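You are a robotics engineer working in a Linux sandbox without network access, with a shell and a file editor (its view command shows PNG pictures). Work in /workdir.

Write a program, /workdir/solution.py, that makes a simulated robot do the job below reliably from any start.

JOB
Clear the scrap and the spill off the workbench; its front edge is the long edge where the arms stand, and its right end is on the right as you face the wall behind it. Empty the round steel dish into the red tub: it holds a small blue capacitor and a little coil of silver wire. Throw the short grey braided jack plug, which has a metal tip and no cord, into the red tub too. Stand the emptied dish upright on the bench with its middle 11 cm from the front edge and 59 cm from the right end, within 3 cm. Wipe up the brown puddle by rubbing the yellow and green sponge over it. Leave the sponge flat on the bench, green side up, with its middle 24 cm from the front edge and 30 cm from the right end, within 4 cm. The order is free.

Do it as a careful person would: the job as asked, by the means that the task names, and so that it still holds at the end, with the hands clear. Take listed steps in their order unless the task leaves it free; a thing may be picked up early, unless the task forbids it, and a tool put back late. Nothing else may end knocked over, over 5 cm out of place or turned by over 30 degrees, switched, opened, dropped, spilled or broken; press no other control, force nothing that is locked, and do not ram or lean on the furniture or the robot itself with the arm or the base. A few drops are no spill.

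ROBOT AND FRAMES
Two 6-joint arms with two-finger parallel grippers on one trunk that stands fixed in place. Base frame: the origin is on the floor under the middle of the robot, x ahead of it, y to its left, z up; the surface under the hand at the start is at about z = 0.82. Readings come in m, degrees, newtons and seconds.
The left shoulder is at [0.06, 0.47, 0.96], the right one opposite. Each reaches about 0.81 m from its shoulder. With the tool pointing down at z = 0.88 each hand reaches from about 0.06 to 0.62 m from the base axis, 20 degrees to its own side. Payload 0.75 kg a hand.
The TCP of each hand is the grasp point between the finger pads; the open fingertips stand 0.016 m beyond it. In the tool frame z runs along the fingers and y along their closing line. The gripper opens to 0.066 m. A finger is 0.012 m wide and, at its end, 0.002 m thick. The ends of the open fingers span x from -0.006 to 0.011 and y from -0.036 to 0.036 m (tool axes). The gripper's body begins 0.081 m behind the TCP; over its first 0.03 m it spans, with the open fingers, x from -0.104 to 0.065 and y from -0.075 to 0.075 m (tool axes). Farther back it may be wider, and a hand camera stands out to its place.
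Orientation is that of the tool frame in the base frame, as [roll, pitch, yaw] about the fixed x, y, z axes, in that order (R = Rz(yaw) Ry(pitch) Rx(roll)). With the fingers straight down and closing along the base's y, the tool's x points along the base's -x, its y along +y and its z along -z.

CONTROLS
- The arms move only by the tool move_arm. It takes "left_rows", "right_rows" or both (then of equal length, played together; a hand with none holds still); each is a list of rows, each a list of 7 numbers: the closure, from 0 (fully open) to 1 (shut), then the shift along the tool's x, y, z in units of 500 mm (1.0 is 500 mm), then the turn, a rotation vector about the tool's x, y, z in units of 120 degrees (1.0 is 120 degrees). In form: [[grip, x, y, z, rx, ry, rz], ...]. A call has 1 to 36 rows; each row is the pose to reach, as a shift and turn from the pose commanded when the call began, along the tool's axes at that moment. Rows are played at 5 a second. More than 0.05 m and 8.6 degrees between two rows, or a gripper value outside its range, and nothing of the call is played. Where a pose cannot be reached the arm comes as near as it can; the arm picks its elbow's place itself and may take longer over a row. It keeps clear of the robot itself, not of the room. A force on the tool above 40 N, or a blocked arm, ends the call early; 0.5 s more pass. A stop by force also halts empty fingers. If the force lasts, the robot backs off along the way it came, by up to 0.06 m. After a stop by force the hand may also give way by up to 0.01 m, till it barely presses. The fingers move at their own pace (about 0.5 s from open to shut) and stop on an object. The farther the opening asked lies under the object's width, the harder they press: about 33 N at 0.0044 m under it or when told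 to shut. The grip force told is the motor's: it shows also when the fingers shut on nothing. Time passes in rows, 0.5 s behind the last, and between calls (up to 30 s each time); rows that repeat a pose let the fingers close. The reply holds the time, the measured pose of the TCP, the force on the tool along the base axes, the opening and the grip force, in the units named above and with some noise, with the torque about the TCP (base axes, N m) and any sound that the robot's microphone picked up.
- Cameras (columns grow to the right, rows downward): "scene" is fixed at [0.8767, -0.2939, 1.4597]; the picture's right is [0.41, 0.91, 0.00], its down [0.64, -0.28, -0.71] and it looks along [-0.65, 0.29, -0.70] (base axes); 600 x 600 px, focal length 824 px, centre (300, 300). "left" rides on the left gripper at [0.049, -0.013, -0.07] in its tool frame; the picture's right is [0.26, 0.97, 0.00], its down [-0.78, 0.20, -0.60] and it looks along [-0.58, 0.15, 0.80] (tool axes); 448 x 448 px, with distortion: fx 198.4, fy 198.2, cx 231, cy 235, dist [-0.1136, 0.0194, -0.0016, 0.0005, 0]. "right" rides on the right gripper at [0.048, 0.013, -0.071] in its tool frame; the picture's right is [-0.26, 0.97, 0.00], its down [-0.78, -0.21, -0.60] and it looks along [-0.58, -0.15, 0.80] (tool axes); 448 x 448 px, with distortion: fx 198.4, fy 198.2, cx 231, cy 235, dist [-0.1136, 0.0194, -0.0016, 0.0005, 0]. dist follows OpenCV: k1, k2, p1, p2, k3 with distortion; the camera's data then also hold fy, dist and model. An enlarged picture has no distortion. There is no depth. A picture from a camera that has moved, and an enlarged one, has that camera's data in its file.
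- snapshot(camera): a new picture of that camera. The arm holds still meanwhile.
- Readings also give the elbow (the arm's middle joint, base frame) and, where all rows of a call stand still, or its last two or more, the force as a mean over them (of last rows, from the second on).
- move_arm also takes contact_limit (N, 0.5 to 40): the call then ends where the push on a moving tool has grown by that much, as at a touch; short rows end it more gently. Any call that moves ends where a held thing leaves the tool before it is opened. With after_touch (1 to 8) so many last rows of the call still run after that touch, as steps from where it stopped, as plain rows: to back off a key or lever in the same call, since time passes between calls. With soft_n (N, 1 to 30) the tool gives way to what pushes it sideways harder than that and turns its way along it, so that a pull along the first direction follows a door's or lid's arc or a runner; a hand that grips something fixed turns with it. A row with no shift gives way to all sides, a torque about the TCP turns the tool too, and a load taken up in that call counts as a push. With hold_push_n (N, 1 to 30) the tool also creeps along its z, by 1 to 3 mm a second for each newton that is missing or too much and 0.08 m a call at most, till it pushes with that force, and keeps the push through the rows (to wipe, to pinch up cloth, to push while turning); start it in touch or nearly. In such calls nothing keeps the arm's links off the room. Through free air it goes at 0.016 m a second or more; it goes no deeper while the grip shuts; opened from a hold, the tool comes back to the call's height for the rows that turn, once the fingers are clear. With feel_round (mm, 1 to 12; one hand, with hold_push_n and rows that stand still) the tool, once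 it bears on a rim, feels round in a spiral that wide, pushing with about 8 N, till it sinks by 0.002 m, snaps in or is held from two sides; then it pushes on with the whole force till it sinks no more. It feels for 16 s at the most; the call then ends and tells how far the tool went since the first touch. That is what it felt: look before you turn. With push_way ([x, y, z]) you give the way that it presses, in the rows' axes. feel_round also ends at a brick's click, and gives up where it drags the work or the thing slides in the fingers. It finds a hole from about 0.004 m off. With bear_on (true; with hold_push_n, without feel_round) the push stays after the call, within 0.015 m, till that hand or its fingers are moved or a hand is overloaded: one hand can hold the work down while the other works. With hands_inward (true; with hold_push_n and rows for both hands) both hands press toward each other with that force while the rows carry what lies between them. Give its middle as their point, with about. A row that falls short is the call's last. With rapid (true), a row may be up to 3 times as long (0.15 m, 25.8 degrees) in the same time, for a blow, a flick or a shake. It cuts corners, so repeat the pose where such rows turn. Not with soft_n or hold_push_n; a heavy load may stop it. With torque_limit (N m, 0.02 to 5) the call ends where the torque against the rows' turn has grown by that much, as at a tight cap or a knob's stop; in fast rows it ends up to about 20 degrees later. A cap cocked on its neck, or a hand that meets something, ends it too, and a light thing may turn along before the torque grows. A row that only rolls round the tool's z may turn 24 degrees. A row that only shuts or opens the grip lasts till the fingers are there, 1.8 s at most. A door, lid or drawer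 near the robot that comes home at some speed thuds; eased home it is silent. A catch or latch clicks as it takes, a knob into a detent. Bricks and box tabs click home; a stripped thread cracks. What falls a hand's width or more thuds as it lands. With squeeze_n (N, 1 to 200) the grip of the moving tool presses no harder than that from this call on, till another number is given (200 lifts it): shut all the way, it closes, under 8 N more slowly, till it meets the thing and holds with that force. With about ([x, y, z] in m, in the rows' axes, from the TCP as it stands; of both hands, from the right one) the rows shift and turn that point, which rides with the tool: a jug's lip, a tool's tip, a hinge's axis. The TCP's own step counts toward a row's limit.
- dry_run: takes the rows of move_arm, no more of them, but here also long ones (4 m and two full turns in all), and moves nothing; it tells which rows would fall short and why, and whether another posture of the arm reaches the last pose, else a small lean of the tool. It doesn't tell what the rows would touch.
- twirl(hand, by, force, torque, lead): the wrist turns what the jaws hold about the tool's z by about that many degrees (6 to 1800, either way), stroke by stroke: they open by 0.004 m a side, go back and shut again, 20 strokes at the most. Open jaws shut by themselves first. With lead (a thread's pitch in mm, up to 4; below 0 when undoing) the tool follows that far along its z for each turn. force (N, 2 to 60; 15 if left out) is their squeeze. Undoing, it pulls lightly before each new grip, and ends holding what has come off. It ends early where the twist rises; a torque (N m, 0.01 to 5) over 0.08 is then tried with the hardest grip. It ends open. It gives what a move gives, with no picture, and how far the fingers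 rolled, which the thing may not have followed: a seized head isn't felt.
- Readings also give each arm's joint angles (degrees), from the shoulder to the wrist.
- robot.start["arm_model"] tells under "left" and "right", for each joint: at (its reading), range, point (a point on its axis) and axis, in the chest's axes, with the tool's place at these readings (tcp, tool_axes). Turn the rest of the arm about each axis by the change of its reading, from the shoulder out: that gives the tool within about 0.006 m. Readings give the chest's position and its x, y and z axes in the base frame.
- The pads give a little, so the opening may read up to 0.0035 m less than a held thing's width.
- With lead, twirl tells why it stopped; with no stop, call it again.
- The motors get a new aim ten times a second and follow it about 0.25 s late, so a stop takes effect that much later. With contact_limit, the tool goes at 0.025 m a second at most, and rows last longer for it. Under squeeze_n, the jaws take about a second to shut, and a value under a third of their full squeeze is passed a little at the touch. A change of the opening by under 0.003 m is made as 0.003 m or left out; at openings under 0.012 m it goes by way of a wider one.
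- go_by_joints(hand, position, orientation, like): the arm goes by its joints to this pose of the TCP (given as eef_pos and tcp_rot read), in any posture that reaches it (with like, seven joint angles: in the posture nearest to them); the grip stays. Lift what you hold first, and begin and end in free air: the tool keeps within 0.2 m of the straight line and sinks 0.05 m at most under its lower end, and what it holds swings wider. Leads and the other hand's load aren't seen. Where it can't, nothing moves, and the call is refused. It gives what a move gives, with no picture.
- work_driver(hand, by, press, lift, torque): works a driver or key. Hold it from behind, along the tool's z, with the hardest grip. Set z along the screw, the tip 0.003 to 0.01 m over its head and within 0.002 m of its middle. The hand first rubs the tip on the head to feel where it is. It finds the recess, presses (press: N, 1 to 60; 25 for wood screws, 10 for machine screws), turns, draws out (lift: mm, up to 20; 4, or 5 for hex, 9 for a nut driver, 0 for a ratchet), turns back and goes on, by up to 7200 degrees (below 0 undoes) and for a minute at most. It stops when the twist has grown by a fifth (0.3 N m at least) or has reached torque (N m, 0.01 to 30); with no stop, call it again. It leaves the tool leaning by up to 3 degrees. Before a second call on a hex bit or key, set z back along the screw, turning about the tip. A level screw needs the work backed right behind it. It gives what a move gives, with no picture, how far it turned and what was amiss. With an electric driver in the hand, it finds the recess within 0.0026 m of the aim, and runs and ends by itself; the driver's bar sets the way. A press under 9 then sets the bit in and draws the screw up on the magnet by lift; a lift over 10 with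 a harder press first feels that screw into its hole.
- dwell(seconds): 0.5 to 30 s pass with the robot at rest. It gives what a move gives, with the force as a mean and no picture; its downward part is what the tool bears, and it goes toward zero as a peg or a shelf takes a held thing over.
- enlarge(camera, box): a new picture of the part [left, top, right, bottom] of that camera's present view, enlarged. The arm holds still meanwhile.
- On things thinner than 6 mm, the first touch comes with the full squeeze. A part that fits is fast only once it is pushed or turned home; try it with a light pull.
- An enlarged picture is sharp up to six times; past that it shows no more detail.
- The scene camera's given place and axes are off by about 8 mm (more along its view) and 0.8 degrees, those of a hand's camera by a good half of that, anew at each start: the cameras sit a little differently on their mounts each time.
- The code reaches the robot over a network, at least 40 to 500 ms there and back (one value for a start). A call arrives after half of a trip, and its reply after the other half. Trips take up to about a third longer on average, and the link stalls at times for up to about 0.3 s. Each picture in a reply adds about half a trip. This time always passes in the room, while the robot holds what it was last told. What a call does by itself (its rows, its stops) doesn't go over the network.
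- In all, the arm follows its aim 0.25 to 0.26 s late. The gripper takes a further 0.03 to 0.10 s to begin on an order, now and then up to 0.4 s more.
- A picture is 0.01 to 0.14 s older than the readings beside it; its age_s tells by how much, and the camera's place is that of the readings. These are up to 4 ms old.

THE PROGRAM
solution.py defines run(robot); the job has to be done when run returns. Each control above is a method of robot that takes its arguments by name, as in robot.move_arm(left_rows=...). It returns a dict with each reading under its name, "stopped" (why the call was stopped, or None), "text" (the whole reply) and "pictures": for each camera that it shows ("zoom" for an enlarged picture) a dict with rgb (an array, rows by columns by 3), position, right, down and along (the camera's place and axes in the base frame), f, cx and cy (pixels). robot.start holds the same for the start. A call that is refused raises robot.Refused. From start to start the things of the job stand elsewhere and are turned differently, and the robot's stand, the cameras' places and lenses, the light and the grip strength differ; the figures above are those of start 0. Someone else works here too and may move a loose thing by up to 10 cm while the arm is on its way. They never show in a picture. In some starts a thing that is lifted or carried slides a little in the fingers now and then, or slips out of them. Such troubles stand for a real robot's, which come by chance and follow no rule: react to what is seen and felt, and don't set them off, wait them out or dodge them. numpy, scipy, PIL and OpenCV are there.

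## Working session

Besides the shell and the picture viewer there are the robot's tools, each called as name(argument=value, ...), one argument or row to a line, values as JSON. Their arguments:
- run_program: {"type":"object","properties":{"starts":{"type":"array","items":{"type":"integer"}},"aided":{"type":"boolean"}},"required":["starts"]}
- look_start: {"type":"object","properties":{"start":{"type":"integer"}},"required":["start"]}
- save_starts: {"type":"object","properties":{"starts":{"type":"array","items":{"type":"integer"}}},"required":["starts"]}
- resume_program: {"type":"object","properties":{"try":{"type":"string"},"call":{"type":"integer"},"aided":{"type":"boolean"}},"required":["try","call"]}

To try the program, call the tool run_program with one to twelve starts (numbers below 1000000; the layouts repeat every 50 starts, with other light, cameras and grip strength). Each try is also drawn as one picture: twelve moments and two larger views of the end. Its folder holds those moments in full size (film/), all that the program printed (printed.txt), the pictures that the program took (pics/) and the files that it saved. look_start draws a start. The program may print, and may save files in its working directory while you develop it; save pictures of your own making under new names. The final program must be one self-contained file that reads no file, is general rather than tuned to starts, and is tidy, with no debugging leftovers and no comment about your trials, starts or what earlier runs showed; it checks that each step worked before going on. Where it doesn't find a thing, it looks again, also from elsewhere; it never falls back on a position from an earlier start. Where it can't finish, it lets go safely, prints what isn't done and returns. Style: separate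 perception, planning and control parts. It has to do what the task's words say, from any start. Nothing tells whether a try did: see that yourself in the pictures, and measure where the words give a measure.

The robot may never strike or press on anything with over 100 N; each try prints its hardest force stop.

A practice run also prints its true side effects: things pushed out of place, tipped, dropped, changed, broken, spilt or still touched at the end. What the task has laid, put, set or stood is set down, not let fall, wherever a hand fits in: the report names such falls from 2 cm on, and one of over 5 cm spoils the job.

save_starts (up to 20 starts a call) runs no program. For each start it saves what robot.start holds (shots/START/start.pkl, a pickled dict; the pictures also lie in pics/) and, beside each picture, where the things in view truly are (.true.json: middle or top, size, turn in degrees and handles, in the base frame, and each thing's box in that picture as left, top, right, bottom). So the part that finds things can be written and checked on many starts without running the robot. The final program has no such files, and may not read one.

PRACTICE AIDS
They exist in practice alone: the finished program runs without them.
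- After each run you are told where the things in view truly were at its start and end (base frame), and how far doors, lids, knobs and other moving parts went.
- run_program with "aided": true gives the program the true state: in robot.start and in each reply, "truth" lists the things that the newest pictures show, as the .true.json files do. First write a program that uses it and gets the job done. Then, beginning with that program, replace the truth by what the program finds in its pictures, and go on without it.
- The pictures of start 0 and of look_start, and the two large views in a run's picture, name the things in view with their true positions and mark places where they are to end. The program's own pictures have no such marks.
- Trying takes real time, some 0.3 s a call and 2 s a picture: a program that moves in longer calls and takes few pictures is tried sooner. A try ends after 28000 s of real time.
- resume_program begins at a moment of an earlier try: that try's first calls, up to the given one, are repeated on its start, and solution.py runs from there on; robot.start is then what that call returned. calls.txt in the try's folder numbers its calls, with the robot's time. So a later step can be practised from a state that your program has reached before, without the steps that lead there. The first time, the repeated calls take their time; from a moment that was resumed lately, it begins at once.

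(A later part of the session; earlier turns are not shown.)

```bash
cd /workdir; cat src/15_things.py
```

```text
# ---------------------------------------------------------------- perception: the things

def search_grid(near, radius, step=0.001):
    return Grid(*WORK_AREA, step) if near is None else Grid.around(near, radius, step)


def long_way(xy, view):
    """The heading of a lying rod that covers these places in a view: the way in which they seem to spread most."""
    sight = at_height(xy.mean(0)) - view.pose.p
    foreshortening = np.eye(2) - np.outer(sight[:2], sight[:2]) / (sight @ sight)
    spreads, ways = np.linalg.eig(np.cov(xy.T) @ foreshortening)
    return bearing(ways[:, spreads.real.argmax()].real)


def likeliest(ranked, near, radius):
    """The things of the pairs (doubt, thing) that lie within the radius, the least doubtful first."""
    things = [thing for _, thing in sorted(ranked, key=lambda pair: pair[0])]
    return [thing for thing in things if near is None or distance(thing.xy, near) < radius]


def beyond_outline(view, thing, points):
    """How far points on the plane of a thing's top lie outside the thing's outline."""
    shape, eye = thing.shape, view.pose.p
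    angles = np.arange(0, 360, 1.5)
    normals = heading(thing.yaw + angles)
    halves = np.array([shape.length, shape.width]) / 2 - shape.corner
    top = normals @ thing.xy + np.abs(heading(angles)) @ halves + shape.corner
    shrink = (eye[2] - BENCH_Z - shape.height) / (eye[2] - BENCH_Z - 0.0015)
    foot = normals @ eye[:2] + shrink * (top - normals @ eye[:2])
    return (points[:, :2] @ normals.T - np.maximum(top, foot)).max(1)


def find_prisms(view, shape, body, top, near, radius):
    """The prisms whose outline fits a blob of the mask body and whose top shows the mask top, the best first."""
    grid = search_grid(near, radius + 0.11)
    seen, body, top, black = view.plan(grid, shape.height, body, top, view.black)
    open_view = grown(seen & ~grown(grown(black > 0.5, -6), 8), -1)
    ranked = []
    for blob in blobs(grown(grown(seen & (blur(body, 0.8) > 0.5), 3), -3), 0.3e6 * shape.length * shape.width)[:4]:
        contours = cv2.findContours(blob.astype(np.uint8), cv2.RETR_EXTERNAL, cv2.CHAIN_APPROX_NONE)[0]
        cells = max(contours, key=len)[::2, 0, ::-1]
        points = grid.place(cells[open_view[tuple(cells.T)]])
        if len(points) < 40:
            continue
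        middle = grid.place(np.argwhere(blob).mean(0))
        sharpness = max(0.001, view.pixel_size(at_height(middle)))

        def misfit(x):
            return np.r_[beyond_outline(view, Thing(shape, x[:2], x[2]), points) - x[3], 2 * x[3]]

        lean = (middle - view.pose.p[:2]) * shape.height / (view.pose.p[2] - BENCH_Z - shape.height)
        fits = [least_squares(misfit, [*(middle + lean / 2), yaw, 0], x_scale=[0.001, 0.001, 1, 0.001], loss="cauchy",
                              f_scale=1.5 * sharpness, max_nfev=25, bounds=([-9, -9, -900, -0.003], [9, 9, 900, 0.003]))
                for yaw in range(0, 90 if shape.length == shape.width else 180, 22)]
        fit = min(fits, key=lambda fit: fit.cost)
        thing = Thing(shape, fit.x[:2], fit.x[2] % 180)
        on_outline = np.abs(fit.fun) < 0.0008 + sharpness
        face = (thing.outside(grid.points()) < -0.003) & open_view
        score = on_outline.sum() * 2 * grid.step / (shape.length + shape.width)
        if face.sum() > 500 and top[face].mean() > 0.88 and on_outline.mean() > 0.6 and score > 0.6:
            ranked.append((-score, thing))
    return likeliest(ranked, near, radius)


def find_tubs(view, near=None, radius=0.15):
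    red = view.colour("red")
    return find_prisms(view, TUB, red, red | view.black, near, radius)


def shows_corner(view, tub):
    """Whether a view that shows little of the tub bears out its place: red up to a corner of it, and none beyond."""
    grid = Grid.around(tub.xy, 0.15)
    seen, red = view.plan(grid, TUB.height, view.colour("red"))
    points = grid.place(np.argwhere(grown(grown(seen & (red > 0.5), -2), 2)))
    beyond = beyond_outline(view, tub, points)
    outline = points[beyond > -0.003]
    return (len(outline) > 120 and np.sum(beyond > 0.005) < 0.2 * len(outline)
            and np.linalg.eigvalsh(np.cov(outline.T))[0] > 0.005 ** 2)


def find_sponges(view, near=None, radius=0.15):
    """Sponges that lie green side up."""
    return find_prisms(view, SPONGE, view.colour("yellow to green"), view.colour("green"), near, radius)


def sharpest_rim(view, xy):
    """The place close to xy at which a dish has the sharpest edge along its rim."""
    places = xy + np.moveaxis(np.mgrid[-6:7, -6:7], 0, -1).reshape(-1, 2) * 0.0003
    rings = np.array([(DISH.corner + gap) * heading(np.arange(0, 360, 4.0)) for gap in (-0.0013, 0, 0.0013)])
    uv = view.project(at_height(places[:, None, None] + rings, DISH.height))
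    inner, middle, outer = np.moveaxis(sample(view.light, uv), 1, 0)
    shown = view.shows(uv[:, 1])
    edge = np.tanh((np.abs(inner - middle) + np.abs(outer - middle)) / 0.5) * shown
    return places[np.argmax(edge.sum(1) / np.maximum(shown.sum(1), 30))]


def find_dishes(view, near=None, radius=0.15):
    """Upright dishes, the likeliest first: a round, pale rim about a colourless inside with light and shade."""
    grid = search_grid(near, radius + 0.05)
    seen, light, chroma, black = view.plan(grid, DISH.height, view.light, view.chroma, view.black)
    usable = grown(seen, -2)
    dx, dy = np.gradient(blur(light, 0.9))
    slope = (dx + 1j * dy) ** 2
    edge = slope / (np.abs(slope) + 0.03 ** 2)
    size = int(DISH.corner / grid.step) + 4
    offsets = np.add.outer(np.arange(-size, size + 1), 1j * np.arange(-size, size + 1))
    ring = np.exp(-0.5 * ((np.abs(offsets) - DISH.corner / grid.step) / 1.2) ** 2)
    radial = ring / ring.sum() * np.exp(2j * np.angle(offsets))
    inside = np.abs(offsets) < DISH.corner / grid.step - 3

    def gather(image, kernel):
        return cv2.filter2D(np.float32(image * usable), -1, np.float32(kernel), borderType=cv2.BORDER_CONSTANT)

    def mean(image, kernel):
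        return gather(image, kernel) / np.maximum(gather(1, kernel), 1)

    shown, smooth = gather(1, ring / ring.sum()), blur(light, 1.5)
    score = (gather(edge.real, radial.real) + gather(edge.imag, radial.imag)) / np.maximum(shown, 0.6)
    score *= (1 - mean(chroma > 0.2, ring)) * (1 - mean(light < -0.6, ring) / 2) * (shown > 0.4)
    gleam, variance = mean(smooth > 0.15, inside), mean(smooth ** 2, inside) - mean(smooth, inside) ** 2
    score *= (mean((chroma > 0.2) | (black > 0.5), inside) < 0.36) & (gleam > 0.1) & (gleam < 0.65) & (variance > 0.04)
    ranked = []
    for peak in blobs(grown(score > 0.3, 10), 1):
        xy = grid.place(np.unravel_index((score * peak).argmax(), score.shape))
        ranked.append((-score[peak].max(), Thing(DISH, sharpest_rim(view, xy))))
    return likeliest(ranked, near, radius)


# How a dish that is held by its wall usually gives way, and how much that varies: a shift (outward, along
# the wall, upward) and a turn about these axes.
USUAL_SAG = np.array([0, 0, -0.001, 0, -9, 0])
SAG_SPREAD = np.array([0.0015, 0.0001, 0.004, 9, 8, 5])


def sagged(grip, sag=USUAL_SAG):
    """The tool's pose in the dish's frame once the dish has given way about the pinched part of its wall."""
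    wall = Pose(np.r_[DISH.corner * heading(bearing(grip.p)), 0.022], turn(UP, bearing(grip.p)))
    return wall @ Pose(sag[..., :3], turn(sag[..., 3:], 1.0)).inverse() @ wall.inverse() @ grip


def find_sag(view, tool, grip, last):
    """How the dish that was taken with this grip has given way, by its rim; the last sag if no rim shows."""
    down, right = np.gradient(blur(view.light, 0.7))
    slope = (right + 1j * down) ** 2
    edge = slope / (np.abs(slope) + 0.06 ** 2) * ~view.fingers
    rim = np.c_[DISH.corner * heading(np.arange(0, 360, 4.0)), np.full(90, DISH.height)]
    random = np.random.default_rng(0)
    sags = last + SAG_SPREAD * random.normal(size=(3000, 6)) * random.uniform(0.2, 1.8, (3000, 1))
    for sigma, scatter in ((3, 0.35), (2, 0.25), (1.5, 0.15), (1, 0.1), (0.7, 0.05), (0.7, 0)):
        dishes = tool @ sagged(grip, sags).inverse()
        uv = view.project(dishes @ rim)
        tangent = (np.roll(uv, 1, -2) - np.roll(uv, -1, -2)) @ (1, 1j)
        along = sample(blur(edge.real, sigma), uv) + 1j * sample(blur(edge.imag, sigma), uv)
        over_rim = ((view.pose.p - dishes.p) * dishes.R[..., 2]).sum(-1) - DISH.height
        score = -(along * np.conj(tangent / np.abs(tangent)) ** 2).real.mean(-1) * np.clip(over_rim / 0.01, 0, 1)
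        score = score * (1 + sigma / 4) - 0.012 * (((sags - last) / SAG_SPREAD) ** 2).sum(1)
        best = sags[np.argsort(-score)[:60]]
        sags = np.r_[best, np.repeat(best, 16, axis=0) + scatter * SAG_SPREAD * random.normal(size=(960, 6))]
    return best[0] if score.max() > 0.22 else last


def strays(view, grid, height):
    """Small things that lie alone on the bench, as (Thing with its measured size, contrast, gleam, chroma)."""
    seen, light, chroma, black = view.plan(grid, height, view.light, view.chroma, view.black)
    per_mm = 0.001 / grid.step
    large = blobs(grown((chroma > 0.2) | (black > 0.5), -int(2 * per_mm)), 350 * per_mm ** 2)
    usable = seen & ~grown(np.any(large, axis=0), int(4 * per_mm)) if large else seen
    ground = masked_blur(light, usable, 5 * per_mm)
    detail = blur(np.abs(blur(light, 0.7 * per_mm) - blur(light, 2 * per_mm)), 3 * per_mm)
    speckled = detail > 0.5 * np.median(detail[usable]) if usable.any() else usable
    for _ in range(2):
        oddness = np.sqrt(blur((blur(light, 0.5 * per_mm) - ground) ** 2 * usable, 1.3 * per_mm))
        usual = np.median(oddness[usable]) if usable.any() else 1.0
        odd = usable & (oddness > 0.045 + 1.7 * usual)
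        ground = masked_blur(light, usable & ~grown(odd, int(per_mm)), 6 * per_mm)
    found = []
    for blob in blobs(grown(grown(odd, int(2 * per_mm)), -int(2 * per_mm)), 50 * per_mm ** 2):
        cells = np.argwhere(blob)
        if len(cells) > 1100 * per_mm ** 2:
            continue
        points = grid.place(cells)
        weights = np.minimum(oddness[blob], 0.3)
        axes = np.linalg.eigh(np.cov(points.T, aweights=weights))[1].T[::-1]
        low, high = np.percentile(points @ axes.T, [1, 99], axis=0)
        middle = [(low[0] + high[0]) / 2, np.average(points @ axes[1], weights=weights)] @ axes
        thing = Thing(Shape(*(high - low), 0.0, 2 * height), middle, bearing(axes[0]))
        margin = 12 * int(per_mm)
        window = tuple(slice(max(a - margin, 0), b + margin) for a, b in zip(cells.min(0), cells.max(0)))
        around = grown(blob[window], 7 * int(per_mm)) & ~grown(blob[window], 2 * int(per_mm))
        if (usable & ~odd & speckled & (np.abs(ground) < 0.55))[window][around].mean() > 0.72:
            gleam = np.percentile((light - ground)[blob], 90)
            found.append((thing, oddness[blob].mean(), gleam, np.median(chroma[blob])))
    return found


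def find_plugs(view, near=None, radius=0.15):
    """Grey things of the plug's size that lie alone on the bench, the likeliest first.

    Blur and shadow add to the width, a slanting view adds some of the height, and from afar the tip may not show.
    """
    fine = near is not None and view.pixel_size(at_height(near)) < 0.0008
    grid = search_grid(near, radius + 0.04, 0.0005 if fine else 0.001)
    ranked = []
    for thing, contrast, _, chroma in strays(view, grid, PLUG.height / 2):
        sight = thing.pose.R.T @ (view.pose.p - thing.pose.p)
        length, width = (thing.shape.length, thing.shape.width) - 0.005 * np.abs(sight[:2] / sight[2])
        shortest = max(0.042 - 14 * view.pixel_size(thing.pose.p), 0.024)
        if shortest < length < 0.053 and 0.008 < width < min(length / 1.9, 0.024) and contrast > 0.14 and chroma < 0.13:
            ranked.append((np.hypot(length - 0.045, width - 0.013), Thing(PLUG, thing.xy, thing.yaw)))
    return likeliest(ranked, near, radius)


def find_capacitors(view, near=None, radius=0.15, floor=0.0):
    """Blue things of the capacitor's size that lie at this height over the bench."""
    grid = search_grid(near, radius + 0.02)
    seen, blue = view.plan(grid, floor + CAPACITOR.height / 2, view.colour("blue"))
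    ranked = []
    for blob in blobs(grown(grown(seen & (blue > 0.5), 2), -2), 70):
        points = grid.place(np.argwhere(blob))
        way = long_way(points, view)
        if len(points) < 700 and np.ptp(points @ heading(way)) < min(0.036, 3 * np.ptp(points @ heading(way + 90))):
            ranked.append((abs(len(points) - 250), Thing(CAPACITOR, points.mean(0), way)))
    return likeliest(ranked, near, radius)


def find_coils(view, near=None, radius=0.15):
    """Gleaming, colourless things of the coil's size that lie alone on the bench, the brightest first."""
    ranked = []
    for thing, contrast, gleam, chroma in strays(view, search_grid(near, radius + 0.03), COIL.height / 2):
        if 0.018 < thing.shape.length < 0.034 and 0.01 < thing.shape.width < 0.025:
            if contrast > 0.18 and gleam > 0.28 and chroma < 0.09:
                ranked.append((-gleam, Thing(COIL, thing.xy)))
    return likeliest(ranked, near, radius)


def find_puddles(view):
    """Wide, dark brown patches, the largest first; each as the places that it covers, one a square millimetre."""
    grid = Grid(*WORK_AREA)
    seen, brown, light = view.plan(grid, 0.0, view.colour("brown") & (view.light < -0.15), view.light)
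    brown = grown(seen & (brown > 0.5), -1)
    dark = [filled(blob) for blob in blobs(grown(grown(brown, 6), -5), 700) if np.median(light[blob & brown]) < -0.55]
    return sorted((grid.place(np.argwhere(patch)) for patch in dark if grown(patch, -14).any()), key=len, reverse=True)


def find_stains(view, near):
    """The wet places round a point, one for each square millimetre, and the share of the bench there that is in sight.

    Where the liquid glares, only a thin rim is brown, so each patch is filled in.
    """
    grid = Grid.around(near, 0.09, 0.0005)
    seen, brown, black = view.plan(grid, 0.0, view.colour("brown") & (view.light < -0.1), view.black)
    brown, wet = grown(seen, -8) & (brown > 0.5), np.zeros(grid.shape, bool)
    for blob in blobs(grown(brown, 4), 200):
        wet |= filled(blob & brown)
    inner = np.linalg.norm(grid.points()[..., :2] - near, axis=-1) < 0.06
    return grid.place(2 * np.argwhere(wet[::2, ::2])), np.mean((wet | (seen & (black < 0.5)))[inner])


def tub_contents(view, tub):
    """The scrap that a close view from above shows in the tub. The coil is the grey that the others don't explain."""
    grid = Grid.around(tub.xy, 0.075, 0.0005)
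    points, cells_a_mm2 = grid.points(0.006), 4
    seen, chroma, blue = view.plan(grid, 0.006, view.chroma, view.colour("blue"))
    eye = view.pose.p
    opening = tub.outside(eye + (points - eye) * (eye[2] - BENCH_Z - TUB.height) / (eye[2] - points[..., 2:])) < -0.005
    inside = opening & grown(seen, -3)
    if inside.sum() < opening.sum() / 3:
        return set()
    grey, blue = inside & (chroma < 0.55 * np.median(chroma[inside])), inside & (blue > 0.5)
    solid = grown(grown(grown(grey & ~grown(blue, 6), 1), -6), 5)
    contents = set()
    for name, mask, least, length, width in (("capacitor", blue, 50, 0.056, 0.018), ("plug", solid, 135, 0.068, 0.011)):
        for blob in blobs(mask, least * cells_a_mm2)[:1]:
            contents.add(name)
            xy = points[blob][:, :2]
            way = long_way(xy, view)
            on_end = np.ptp(xy @ heading(way)) < 0.017 and blob.sum() > 120 * cells_a_mm2
            with_pins = Thing(Shape(width if on_end else length, width, 0, 0), xy.mean(0), way).outside(points) < 0
            grey &= ~with_pins | (solid & ~blob)
    may_be_plug = "plug" not in contents and inside.sum() <= 0.95 * opening.sum()
    if np.sum(blobs(grey, 3 * cells_a_mm2)) > 14 * cells_a_mm2 and not may_be_plug:
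        contents.add("coil")
    return contents
```

```bash
cd /workdir; cat src/20_plan.py
```

```text
# ---------------------------------------------------------------- planning: reach and clearance

def excess(value, easy, limit):
    """Zero up to easy, one at limit, and prohibitive beyond it."""
    share = np.maximum((value - easy) / (limit - easy), 0)
    return np.where(share > 1, 100 + share, share ** 2)


FEASIBLE = 100  # plans that cost less break no limit
EASY = 2.2  # plans that cost less keep well away from all limits


def cheapest(options):
    """The best of some plans, each of which begins with its cost."""
    return min(options, key=lambda option: option[0])


class Arm:
    """One arm's geometry, and how its true tool pose lies against the readings."""

    def __init__(self, model, chest, camera):
        points = np.array(model["point"]) + chest
        self.camera = camera  # in the tool frame
        self.shoulder = points[1]
        self.upper, self.fore = distance(points[1], points[3]), distance(points[3], points[5])
        self.hand = distance(points[5], np.add(model["tcp"], chest))
        self.offset, self.twist = np.zeros(3), np.eye(3)

    def true(self, read):
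        return Pose(read.p + self.offset, self.twist @ read.R)

    def as_read(self, true):
        return Pose(true.p - self.offset, self.twist.T @ true.R)

    def outward(self, xy):
        """The heading from the shoulder to a place."""
        return bearing(np.asarray(xy)[..., :2] - self.shoulder[:2])

    def joints(self, read):
        """The angles at waist, shoulder and elbow and the wrist's swivel, bend and roll for poses as read."""
        wrist = read.p - self.hand * read.R[..., 2]
        out, up = np.linalg.norm(wrist[..., :2] - self.shoulder[:2], axis=-1), wrist[..., 2] - self.shoulder[2]
        cosine = (out ** 2 + up ** 2 - self.upper ** 2 - self.fore ** 2) / (2 * self.upper * self.fore)
        elbow = np.arccos(np.clip(cosine, -1, 1))
        lean = np.arctan2(out, up) - np.arctan2(self.fore * np.sin(elbow), self.upper + self.fore * np.cos(elbow))
        waist = self.outward(wrist)
        m = np.swapaxes(turn(UP, waist) @ turn(Y_AXIS, np.degrees(lean + elbow)), -1, -2) @ read.R
        rest = [lean, elbow, np.arctan2(m[..., 1, 2], m[..., 0, 2]), np.arccos(np.clip(m[..., 2, 2], -1, 1)),
                np.arctan2(m[..., 2, 1], -m[..., 2, 0])]
        return np.stack([waist, *np.degrees(rest)], -1)

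    def forearm(self, joints):
        """The forearm's pose at the wrist, its z pointing away from the elbow."""
        waist, lean, elbow = np.moveaxis(joints[..., :3], -1, 0)
        upper, fore = (turn(UP, waist) @ turn(Y_AXIS, angle) for angle in (lean, lean + elbow))
        return Pose(self.shoulder + self.upper * upper[..., 2] + self.fore * fore[..., 2], fore)

    def tool(self, joints):
        swivel, bend, roll = np.moveaxis(joints[..., 3:], -1, 0)
        forearm = self.forearm(joints)
        orientation = forearm.R @ turn(UP, swivel) @ turn(Y_AXIS, bend) @ turn(UP, roll)
        return Pose(forearm.p + self.hand * orientation[..., 2], orientation)

    def links(self, poses):
        """Points along the forearm."""
        return self.forearm(self.joints(self.as_read(poses))) @ np.outer([0, -0.08, -0.16], UP)

    def strain(self, poses):
        """The cost of poses by how near the joints come to their ends. A straight elbow reads friction as force."""
        _, lean, elbow, swivel, bend, roll = np.moveaxis(self.joints(self.as_read(poses)), -1, 0)
        return (3 * excess(-elbow, -54, -25) + excess(elbow, 130, 145) + excess(lean, 62, 77)
                + excess(-bend, -38, -16) + excess(bend, 105, 121)
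                + excess(np.abs(swivel), 90, 160) + excess(np.abs(roll), 90, 165))


def tool_orientation(yaw, tilt=0.0, lean_heading=None):
    """Fingers down, closing across the heading yaw, then tilted so that they point towards lean_heading (or yaw)."""
    axis = at_height(heading((yaw if lean_heading is None else lean_heading) - 90.0), -BENCH_Z)
    return turn(axis, tilt) @ turn(UP, yaw) @ FINGERS_DOWN


def tool_yaw(poses):
    return bearing(poses.R[..., 1]) - 90


def finger_points(opening):
    """Points on the fingers' hull in the tool frame, from the tips up."""
    back = np.array([0, 0.008, 0.016, 0.026, 0.038, 0.052, 0.07])
    return np.array([(x, side * (opening / 2 + y), FINGERTIP - 0.001 - b) for b in back for side in (-1, 1)
                     for x in (-0.005 - 0.3 * b, 0.006 + 0.22 * b) for y in (0, 0.002 + 0.48 * b)])


def box_points(xs, ys, zs):
    return [(x, y, z) for x in xs for y in ys for z in zs]


# The fingers' rail, the housing behind it, the camera in front of it, and the wrist.
BODY_POINTS = np.array(box_points((-0.035, 0.035), (-0.075, -0.037, 0, 0.037, 0.075), (-0.081, -0.111))
                       + box_points((-0.104, -0.07), (-0.025, 0.025), (-0.088, -0.135))
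                       + box_points((0.065,), (-0.03, 0, 0.03), (-0.06, -0.111))
                       + [(0.04 * c, 0.04 * s, -0.17) for c, s in heading(np.arange(0, 360, 60))])
FOREARM_RADIUS = 0.045
PLATFORM_FRONT, PLATFORM_TOP = 0.183, 0.84
CRUISE_Z = BENCH_Z + TUB.height + FINGERTIP + 0.025  # an empty hand passes over the tub wherever that may be
SAFE_Z = 1.10  # and here it passes over the bottle


def keep_out(edges):
    """The back of the bench and its right rear corner, where tall tools and bottles are kept, as solid things."""
    parts = [((0.42, 0.9), (-0.1, 1.6), 0.15),  # from the front edge, from the right end, height
             ((0.275, 0.9), (-0.1, 0.13), 0.23)]
    return [Thing(Shape(np.ptp(deep), np.ptp(along), 0.0, height), edges.place(np.mean(deep), np.mean(along)),
                  bearing(edges.inward)) for deep, along, height in parts]


class Room:
    """What stands in the way."""

    def __init__(self, things):
        self.things = [thing for thing in things if thing is not None]

    def plus(self, *things):
        return Room([*self.things, *things])

    def gap(self, points):
        """The least distance of each set of points from the things and from the robot's own platform."""
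        gaps = [np.maximum(points[..., 0] - PLATFORM_FRONT, points[..., 2] - PLATFORM_TOP)]
        for thing in self.things:
            gaps.append(np.maximum(thing.outside(points), points[..., 2] - BENCH_Z - thing.shape.height))
        return np.min(gaps, axis=0).min(-1)

    def cost(self, arm, poses, opening, load=None, touched=(), margin=0.0):
        """The cost of tool poses by reach and clearance.

        Fingers and load may come near the things in touched; the hand's body keeps an added margin from all things.
        """
        whole = self.plus(*touched)
        body, links = poses @ BODY_POINTS, arm.links(poses)
        body_gap = np.minimum(whole.gap(body) - margin, body[..., 2].min(-1) - BENCH_Z)
        link_gap = np.minimum(whole.gap(links), links[..., 2].min(-1) - BENCH_Z) - FOREARM_RADIUS
        low_points = finger_points(opening) if load is None else np.r_[finger_points(opening), load]
        return (arm.strain(poses) + excess(-body_gap, -0.03, -0.004) + excess(-link_gap, -0.05, -0.01)
                + excess(-self.gap(poses @ low_points), -0.018, -0.002))


def arm_yaw(arm, pose):
    """The tool's yaw, counted so that the way from one value to another stays within the wrist's range."""
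    outward = arm.outward(pose.p)
    return outward + wrapped(tool_yaw(pose) - outward)


def route(arm, room, start, goal, opening, load=None):
    """The cost and the poses of a path of the form up, across, down. A load stays as low as it can.

    Where the straight way is out of reach, the path bows toward the shoulder.
    """
    swing = arm_yaw(arm, goal) - arm_yaw(arm, start)
    unswung = Pose(goal.p, turn(UP, -swing) @ goal.R)
    shares = np.linspace(0, 1, 3 + int(max(distance(start.p, goal.p) / 0.015, abs(swing) / 8)))
    across = Pose.stack([start.toward(unswung, share) for share in shares])
    across = Pose(across.p, turn(UP, swing * shares) @ across.R)
    inward = at_height(-heading(arm.outward(across.p)) * np.sin(np.pi * shares)[:, None], -BENCH_Z)
    lowest = max(min(start.p[2], goal.p[2]), CRUISE_Z if load is None else BENCH_Z)
    options = []
    for least, bow in product(lowest + np.arange(0, 0.15, 0.01), (0, 0.03, 0.07)):
        path = across.shifted(np.maximum(least - across.p[:, 2:], 0) * UP + bow * inward)
        cost = room.cost(arm, path, opening, load)[1:].max() + 4 * (least - BENCH_Z) + 6 * bow
        options.append((cost, [path[k] for k in range(len(shares))] + [goal]))
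    return cheapest(options)


# ---------------------------------------------------------------- planning: the steps

class Grasp(NamedTuple):
    """A way of taking a thing. Poses are the tool's, in the thing's frame."""
    cost: float
    hand: str
    opening: float
    stages: list  # on the way on to the thing; the first two are for looking at it
    grip: Pose  # once the fingers have closed


def with_tips_at(xy, height, orientation, opening):
    """The tool pose with the middle of its fingertips over xy and their lowest corner at this height."""
    tips = finger_points(opening)[:8] @ orientation.T
    return Pose(at_height(xy, height - tips[:, 2].min()) - FINGERTIP * orientation[:, 2] * (1, 1, 0), orientation)


def plan_park(arm, eye):
    """A resting pose with the arm drawn in, and swung inward as far as the eye needs to see the bench."""
    sights = Grid((0.19, -0.32), (0.60, 0.42), 0.02).points().reshape(-1, 1, 3) - eye
    options = []
    for yaw in -np.sign(arm.shoulder[1]) * np.arange(15, 76, 15):
        pose = Pose(np.r_[arm.shoulder[:2] + 0.225 * heading(yaw), SAFE_Z], tool_orientation(yaw))
        parts = np.r_[pose @ BODY_POINTS, pose @ finger_points(FULL_OPENING), arm.links(pose)] - eye
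        passing = np.linalg.norm(np.cross(sights, parts), axis=-1) / np.linalg.norm(sights, axis=-1)
        options.append((np.mean(passing.min(1) < FOREARM_RADIUS) + abs(yaw) / 2000, pose))
    return cheapest(options)[1]


def plan_view(arms, room, xy, height):
    """A tool pose whose camera sees a place from this height and about straight above; as (cost, hand, pose)."""
    options, rim = [], at_height(xy + 0.05 * heading(np.arange(0, 360, 15)))
    ways = product(range(-160, 161, 20), range(0, 51, 10), (0, 0.02, 0.035))
    for (hand, arm), (swing, tilt, short) in product(arms.items(), ways):
        outward = arm.outward(xy)
        orientation = tool_orientation(outward + swing, tilt, outward)
        pose = Pose(at_height(xy - short * heading(outward), height) - orientation @ arm.camera.p, orientation)
        rays = pose.inverse() @ rim - arm.camera.p
        off_axis = np.degrees(np.arccos(rays @ arm.camera.R[:, 2] / np.linalg.norm(rays, axis=1)))
        x, y, _ = (arm.camera.p + rays * (FINGERTIP - arm.camera.p[2]) / rays[:, 2:]).T
        hidden = np.mean((off_axis > 46) | ((np.abs(y) > FULL_OPENING / 2 - 0.003) & (x < 0.011)))
        options.append((room.cost(arm, pose, FULL_OPENING) + 6 * hidden + 15 * short + abs(swing) / 400, hand, pose))
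    return cheapest(options)


def pinch_opening(shape):
    return shape.width + 0.019


def plan_pinch(arms, room, thing, tub):
    """The best grasp across the width of a small thing, if possible by a hand that also reaches the tub."""
    grasps, opening = [], pinch_opening(thing.shape)
    drops = {hand: plan_drop(arm, room, tub, finger_points(opening))[0] for hand, arm in arms.items()}
    room = room.plus(tub)
    for (hand, arm), yaw in product(arms.items(), thing.yaw + np.arange(0, 360, 30 if thing.shape.round else 180)):
        leans = [(tilt, yaw) for tilt in (0, 12, -12, 24, -24, 36)] + list(product((8, 16), (yaw + 90, yaw - 90)))
        for tilt, lean_heading in leans:
            pose = with_tips_at(thing.xy, 0.0, tool_orientation(yaw, tilt, lean_heading), opening)
            poses = [pose.raised(height) for height in (0.065, 0.035, 0.012, 0)]
            cost = room.cost(arm, Pose.stack(poses), opening, touched=[thing]).max()
            cost += min(drops[hand], FEASIBLE / 2) / 3 + (abs(tilt) / 30 if lean_heading == yaw else tilt / 8)
            stages = [thing.pose.inverse() @ pose for pose in poses]
            grasps.append(Grasp(cost, hand, opening, stages, stages[-1]))
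    return cheapest(grasps)


DROP_OPENING = 0.022


def plan_drop(arm, room, tub, load):
    """The cost, and the tool's poses over the tub and in it, for letting go of a small thing with the points load."""
    options, outward = [], arm.outward(tub.xy)
    points = np.r_[finger_points(DROP_OPENING), load]
    for tilt, swing, height in product(range(0, 41, 10), (0, -30, 30), (0.02, 0.028, 0.036, 0.046)):
        place = tub.xy + heading(outward) * np.tan(np.radians(tilt)) * (TUB.height - height) / 2
        pose = with_tips_at(place, height, tool_orientation(outward + swing, tilt, outward), DROP_OPENING)
        pose = pose.raised(max(BENCH_Z + 0.012 - (pose @ points)[:, 2].min(), 0))
        placed = pose @ points
        free = np.maximum(-tub.outside(placed) - 0.003, placed[:, 2] - BENCH_Z - TUB.height).min()
        poses = [pose.raised(BENCH_Z + TUB.height + 0.02 - placed[:, 2].min()), pose]
        cost = room.cost(arm, Pose.stack(poses), DROP_OPENING, touched=[tub]).max()
        options.append((cost + excess(-free, -0.016, -0.006) + 25 * height + tilt / 60, poses))
    return cheapest(options)


DISH_OPENING = 0.022
DISH_HOVER = 0.05
POUR_TILTS = np.arange(0, 131, 10)
POUR_YAWS = np.arange(-140, 141, 10)


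def rim_grip(tilt, side):
    """The tool's pose in the dish's frame for a grip on its wall; the fingers point along x, tilted from upright."""
    tip_height = 0.011
    place = (0.55 * (DISH.height - tip_height) * np.tan(np.radians(tilt)), side * (DISH.corner - 0.002))
    return with_tips_at(place, tip_height, tool_orientation(0.0, tilt), 0.0).raised(-BENCH_Z)


def plan_stand(arm, room, thing, grip, content=None):
    """The yaw that best suits taking or leaving a thing with this grip, clear of its content; as (cost, Thing)."""
    yaws = np.arange(0, 360, 7.5)
    poses = Pose(np.tile(at_height(thing.xy), (len(yaws), 1)), turn(UP, yaws)) @ grip
    costs = np.maximum(*(room.cost(arm, poses.raised(up), DISH_OPENING, touched=[thing]) for up in (0, DISH_HOVER)))
    costs += np.abs(wrapped(tool_yaw(poses) - arm.outward(thing.xy))) / 300
    if content is not None:
        gap = content.outside(poses @ finger_points(DISH_OPENING)[:16]).min(-1)
        costs += np.clip(1 - gap / 0.008, 0, 1.5)
    return costs.min(), replace(thing, yaw=yaws[costs.argmin()])


def plan_pour(arm, room, tub, grip):
    """The cost and the tool's poses for tipping the held dish over the tub, from level to past upright.

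    For each part of the rim that could serve as the lip, the dish's yaw along the way is found by dynamic programming.
    """
    load = grip.inverse() @ DISH.hull[::2]
    tilts = POUR_TILTS[:, None] + 0.0 * POUR_YAWS
    yaws = arm.outward(tub.xy) - tool_yaw(grip) + POUR_YAWS + 0.0 * tilts
    apart = np.abs(np.subtract.outer(POUR_YAWS, POUR_YAWS))
    options = []
    for lip_angle in bearing(grip.p) + np.arange(80, 281, 20):
        lip = np.r_[DISH.corner * heading(lip_angle), DISH.height]
        orientations = turn(UP, yaws) @ turn(np.r_[heading(lip_angle + 90), 0], tilts)
        lips = at_height(tub.xy - 0.012 * heading(yaws + lip_angle), TUB.height + 0.016)
        lips[..., 2] += DISH.height * np.maximum(np.cos(np.radians(tilts)), 0) + np.maximum(0.008 - tilts / 5000, 0)
        tools = Pose(lips - orientations @ lip, orientations) @ grip
        lifts = np.maximum(BENCH_Z + 0.028 - (tools @ BODY_POINTS)[..., 2].min(-1), 0)
        tools = tools.shifted(lifts[..., None] * UP)
        costs = room.plus(tub).cost(arm, tools, 0.005, load, margin=0.018) + excess(lifts, 0, 0.045) * 4
        wrist = arm.joints(arm.as_read(tools))[..., 3:]
        total, ways = costs[0], []
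        for k in range(1, len(POUR_TILTS)):
            swing = np.abs(wrist[k, :, None] - wrist[k - 1, None, :]).max(-1)
            step = total + excess(apart, 0, 21) / (2 if POUR_TILTS[k] < 70 else 1) + excess(swing, 15, 45)
            ways.append(step.argmin(1))
            total = step.min(1) + costs[k]
        columns = [total.argmin()]
        for way in ways[::-1]:
            columns.insert(0, way[columns[0]])
        cost = total.min() if total.min() >= FEASIBLE else total.min() / 5
        options.append((cost, [tools[k, column] for k, column in enumerate(columns)]))
    return cheapest(options)


def plan_dish_grasp(arms, room, dish, capacitor, destination, tub=None):
    """The best grasp for bringing the dish to a place, by way of a pour into the tub if one is given."""
    options = []
    for (hand, arm), tilt, side in product(arms.items(), (20, 32, 42), (-1, 1)):
        grip = rim_grip(tilt, side)
        cost, turned = plan_stand(arm, room.plus(tub), dish, grip, capacitor)
        cost += plan_stand(arm, room.plus(tub), Thing(DISH, destination), sagged(grip))[0] + tilt / 100
        stages = [dish.pose.inverse() @ turned.pose @ grip.raised(height) for height in (DISH_HOVER, 0.03, 0)]
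        options.append((Grasp(cost, hand, DISH_OPENING, stages, stages[-1]), sagged(grip)))
    best = None
    for grasp, grip in sorted(options, key=lambda option: option[0].cost):
        if best is not None and grasp.cost >= best.cost:
            break
        if tub is not None and grasp.cost < FEASIBLE:
            grasp = grasp._replace(cost=grasp.cost + plan_pour(arms[grasp.hand], room, tub, grip)[0])
        best = cheapest([grasp, best or grasp])
    return best


def clear_place(room, shape, goal, leeway):
    """The place within leeway of the goal that keeps a thing clear of the others, whichever way it is turned."""
    places = Grid.around(goal, leeway, leeway / 8).points().reshape(-1, 3)
    away = np.linalg.norm(places[:, :2] - goal, axis=1)
    gaps = room.gap(places[:, None]) - shape.length / 2
    best = np.argmax(np.where(away <= leeway, np.minimum(gaps, 0.018) - 0.3 * away, -1))
    if gaps[best] < 0.002:
        raise Failed("something stands in its place")
    return places[best, :2]


SPONGE_GRIP = 0.042
# The sponge is as wide as the open jaws. One finger goes down beside it and keeps nudging it while the other follows.
# For each stage: the roll, and how far the first fingertip is beside the sponge and over its top.
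STRADDLE = [(18, 0.005, 0.035), (18, 0.005, 0.008), (18, 0.005, -0.009), (18, -0.002, -0.009),
            (0, -0.006, -0.009), (0, -0.008, -0.02)]


def sponge_reach(arm, places, grip):
    """The strain of bringing the held sponge to all these places at the one yaw that suits them best."""
    sponges = Pose(at_height(places)[:, None], turn(UP, np.arange(0, 360, 15.0)))
    tools = sponges @ grip
    return arm.strain(Pose(tools.p, np.broadcast_to(tools.R, tools.p.shape + (3,)))).max(0).min()


def plan_straddle(arms, room, sponge, errands):
    """The best way of getting a finger down either side of the sponge; errands are sets of places to reach with it."""
    grasps = []
    for (hand, arm), yaw, tilt, side in product(arms.items(), (0, 180), (0, 12, -12, 24, -24, 34, -34), (-1, 1)):
        level = tool_orientation(yaw, tilt)
        tip = np.array([0, side * np.sign(level[1, 1]) * FULL_OPENING / 2, FINGERTIP - 0.001])
        ahead = level[0, 2] * 0.012
        stages = []
        for roll, beside, over in STRADDLE:
            orientation = turn(X_AXIS, -side * roll) @ level
            place = np.array([ahead, side * (FULL_OPENING / 2 + beside), SPONGE.height + over])
            stages.append(Pose(place - orientation @ tip, orientation))
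        cost = room.cost(arm, sponge.pose @ Pose.stack(stages), FULL_OPENING, touched=[sponge]).max() + abs(tilt) / 30
        grip = Pose(stages[-1].p * (1, 0, 1), level)
        cost += sum(sponge_reach(arm, places, grip) for places in errands)
        grasps.append(Grasp(cost, hand, FULL_OPENING, stages, grip))
    return cheapest(grasps)


def plan_wipe(arm, room, spill, grip):
    """The cost and the tool's poses for rubbing the held sponge to and fro over the places in spill."""
    edges = np.r_[finger_points(SPONGE_GRIP), grip.inverse() @ SPONGE.hull]
    spill = spill[::len(spill) // 400 + 1]
    options = [(np.inf, None)]
    for yaw in np.arange(0, 360, 15):
        axes = heading(np.array([yaw, yaw + 90]))
        low, high = (spill @ axes.T).min(0), (spill @ axes.T).max(0)
        middle, half = (low + high) / 2, np.maximum((high - low) / 2 - (0.022, 0.0), (0, 0.022))
        if arm.strain(Thing(SPONGE, middle @ axes, yaw).pose @ grip) >= FEASIBLE:
            continue
        stroke = np.linspace(-half[1], half[1], int(half[1] / 0.003))
        lanes = np.linspace(-half[0], half[0], int(np.ceil(half[0] / 0.014)) + 1)
        wanted = (middle + [(lane, side) for lane in lanes for side in (*stroke, *stroke[::-1])]) @ axes
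        places = Grid.around(middle @ axes, 0.1, 0.004).points().reshape(-1, 3)
        tools = Pose(places, np.tile(turn(UP, yaw), (len(places), 1, 1))) @ grip
        usable = np.flatnonzero((room.gap(tools @ edges) > 0.009) & (arm.strain(tools) < FEASIBLE))
        if not len(usable):
            continue
        chosen = usable[np.linalg.norm(wanted[:, None] - places[usable, :2], axis=-1).argmin(1)]
        passes = (Thing(SPONGE, np.zeros(2), yaw).outside(spill[:, None] - places[chosen, :2]) < -0.006).sum(1)
        cost = room.cost(arm, tools[chosen], SPONGE_GRIP).max() + 60 * np.mean(np.maximum(1 - passes / 8, 0))
        cost += 100 * max(np.linalg.norm(np.diff(places[chosen], axis=0), axis=-1).max() - 0.03, 0)
        options.append((cost, [tools[k] for k in chosen[::2]]))
    return cheapest(options)


def plan_sponge_rest(arm, room, xy, grip):
    """The cost, the sponge at rest, and the shift that draws the open jaws off along its length."""
    options = []
    for yaw, way in product(np.arange(0, 360, 15), (-1, 1)):
        sponge = Thing(SPONGE, xy, yaw)
        pose, shift = sponge.pose @ grip, np.r_[way * 0.074 * heading(yaw), 0]
        poses = Pose.stack([pose, pose.shifted(shift / 2), pose.shifted(shift), pose.shifted(shift).raised(0.04)])
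        gap = room.gap(sponge.hull)
        cost = room.cost(arm, poses, FULL_OPENING).max() + excess(-gap, -0.02, 0.0)
        options.append((cost + abs(wrapped(tool_yaw(pose))) / 90 + 8 * shift[0], sponge, shift))
    return cheapest(options)
```

```bash
cd /workdir; cat src/30_control.py
```

```text
# ---------------------------------------------------------------- control

class Stopped(Failed):
    """A move ended early."""

    def __init__(self, reason):
        super().__init__(reason)
        row = re.search(r"row (\d+)", reason)
        self.rows_played = int(row[1]) - 1 if row else 0
        self.slip = "held thing" in reason


@dataclass(eq=False)
class Load:
    """A held thing: where it was taken, the grip it was taken with, and how it has given way since."""
    name: str
    origin: Thing
    first_grip: Pose
    sag: np.ndarray

    @property
    def grip(self):
        return sagged(self.first_grip, self.sag)

    @property
    def points(self):
        return self.grip.inverse() @ self.origin.shape.hull


class Hand:
    """Moves one tool along true poses, taking up the sag and the play that weight and friction give its joints."""
    PLAY = np.array([0.22, 1.15, 0.45, 0.2, 0.25, 0.15])
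    SAG = np.array([0, 4.5, 0, 0, 0, 0])  # for each metre that the wrist stands out
    ROWS_A_CALL = 22

    def __init__(self, robot, readings, name):
        self.robot, self.readings, self.name = robot, readings, name
        self.given_mount = self.read.inverse() @ View(readings["pictures"][name]).pose
        self.arm = Arm(readings["arm_model"][name], np.array(readings["chest position"]), self.given_mount)
        self.aim = self._holding_aim(self.arm.joints(self.read))  # the joint angles last commanded
        self.aimed_opening = FULL_OPENING
        self.load = None

    @property
    def read(self):
        orientation = Rotation.from_euler("xyz", self.readings[self.name + "_tcp_rot"], degrees=True).as_matrix()
        return Pose(np.array(self.readings[self.name + "_eef_pos"]), orientation)

    @property
    def pose(self):
        return self.arm.true(self.read)

    @property
    def opening(self):
        return self.readings[self.name + "_width"]

    @property
    def holds(self):
        return self.opening > 0.0012 and self.readings[self.name + "_gripper_force"] > 2.5

    @property
    def bears(self):
        """Whether the tool or its load rests on something: the upward force is more than the joints' friction."""
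        return self.readings[self.name + "_force"][2] > 12.5

    def _holding_aim(self, joints):
        """The command that just bears the arm's weight at these joint angles."""
        return joints - self.SAG * distance(self.arm.forearm(joints).p[:2], self.arm.shoulder[:2])

    def _send(self, steps):
        closure = float(np.clip(1 - self.aimed_opening / FULL_OPENING, 0, 1))
        rows = [np.r_[closure, step.p / 0.5, turn_between(np.eye(3), step.R) / 120].tolist() for step in steps]
        try:
            reply = self.robot.move_arm(**{self.name + "_rows": rows})
        except self.robot.Refused as refusal:
            raise Failed(f"the {self.name} arm refused a move: {refusal}") from refusal
        self.readings.update(reply)
        if reply["stopped"]:
            self.aim = self.arm.joints(self.read)
            raise Stopped(reply["stopped"])

    def _play(self, poses):
        """One call. Each joint's command leads it by its play, in the direction in which it is to go."""
        joints = self.arm.joints(self.read)
        lead = np.clip(wrapped(self.aim - self._holding_aim(joints)), -self.PLAY, self.PLAY)
        commanded, steps = self.arm.tool(self._holding_aim(joints) + lead).inverse(), []
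        for goal in self.arm.joints(self.arm.as_read(Pose.stack(poses))):
            joints, lead = goal, np.clip(lead + 6 * wrapped(goal - joints), -self.PLAY, self.PLAY)
            steps.append(commanded @ self.arm.tool(self._holding_aim(joints) + lead))
        self._send(steps)
        reached = self._holding_aim(self.arm.joints(self.read))
        driven = np.abs(lead) >= self.PLAY
        self.aim = reached + np.where(driven, lead, wrapped(self._holding_aim(joints) + lead - reached))

    def follow(self, path, step=0.02, swing=5.0):
        """Goes through the poses of a path, by at most this step and this swing in a row. Fails if the load is lost."""
        poses, slips = [self.pose], 0
        for goal in path:
            start = poses[-1]
            angle = np.linalg.norm(turn_between(start.R, goal.R))
            count = int(max(distance(start.p, goal.p) / step, angle / swing)) + 1
            poses += [start.toward(goal, (k + 1) / count) for k in range(count)]
        del poses[0]
        while poses:
            played = self.ROWS_A_CALL
            try:
                self._play(poses[:played])
            except Stopped as stop:
                played, slips = max(stop.rows_played - 1, 0), slips + 1
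                if not stop.slip or slips > 12:
                    raise
                self.set_opening(self.aimed_opening)
            if self.load and not self.holds:
                raise Failed(f"the {self.load.name} is not in the fingers")
            del poses[:played]

    def go(self, *path, step=0.004, swing=5.0, tolerance=0.002):
        """Goes slowly along a path and corrects what is left of the way, unless the tool has met something."""
        self.follow(path, step, swing)
        for _ in range(2):
            if distance(self.pose.p, path[-1].p) > tolerance and not self.bears:
                self.follow(path[-1:], 0.005)

    def set_opening(self, opening):
        """Moves the fingers and waits for them. A soft thing that gives way can end the call, so it is repeated."""
        self.aimed_opening = opening
        for _ in range(4):
            with suppress(Stopped):
                return self._send([Pose(np.zeros(3), np.eye(3))] * 5)


class Cameras:
    """Takes pictures and ties them to one map of the bench."""

    def __init__(self, robot):
        self.robot = robot
        self.map = None
        self.tints = {}
        self.scene_pose = View(robot.start["pictures"]["scene"]).pose
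        self.latest = None  # the last whole view, and the hand that took it

    def _take(self, camera):
        view = View(self.robot.snapshot(camera=camera)["pictures"][camera], self.tints.get(camera))
        self.tints[camera] = view.tint
        return view

    def scene(self):
        self.latest = self._take("scene").at(self.scene_pose), None
        return self.latest[0]

    def glance(self, hand):
        """The view from a hand at its pose as read, and the tool's pose as read."""
        view = self._take(hand.name)
        return view, view.pose @ hand.given_mount.inverse()

    def locate(self, hand, view, read, searches):
        """Finds the true pose of a hand's view and learns from it how the arm's readings err. None if it can't.

        Each search is a reach in cells of the map, and a guess of how much higher the hand is than it seems.
        """
        mount = hand.arm.camera
        view.fingers = finger_mask(view, mount, hand.opening)
        for reach, higher in searches:
            located = self.map.locate(view.at(hand.arm.true(read).raised(higher) @ mount), reach)
            if located is not None:
                true = located.pose @ mount.inverse()
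                hand.arm.offset, hand.arm.twist = true.p - read.p, true.R @ read.R.T
                return located
        return None

    def look(self, hand):
        """The view from a hand at its true pose, or failing that at the pose last learnt."""
        view, read = self.glance(hand)
        located = self.locate(hand, view, read, [(22, 0), (60, 0), (40, -0.015), (40, 0.015)])
        self.latest = located or view.at(hand.arm.true(read) @ hand.arm.camera), hand
        return self.latest[0]

    def tool_in_latest(self):
        """The true pose of the tool that took the latest view."""
        view, hand = self.latest
        return view.pose @ hand.arm.camera.inverse()

    def zoom(self, point, radius):
        """An enlarged picture of what lies round a point in the latest view."""
        view, hand = self.latest
        camera, size = hand.name if hand else "scene", view.rgb.shape[0]
        side = int(np.clip(2 * radius * view.focal[0] / distance(point, view.pose.p), size / 6, size))
        left, top = np.clip(np.round(view.project(point) - side / 2), 0, size - side).astype(int).tolist()
        picture = self.robot.enlarge(camera=camera, box=[left, top, left + side, top + side])["pictures"]["zoom"]
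        close = View(picture, view.tint).at(view.pose)
        if hand:
            close.fingers = finger_mask(close, hand.arm.camera, hand.opening)
        return close
```

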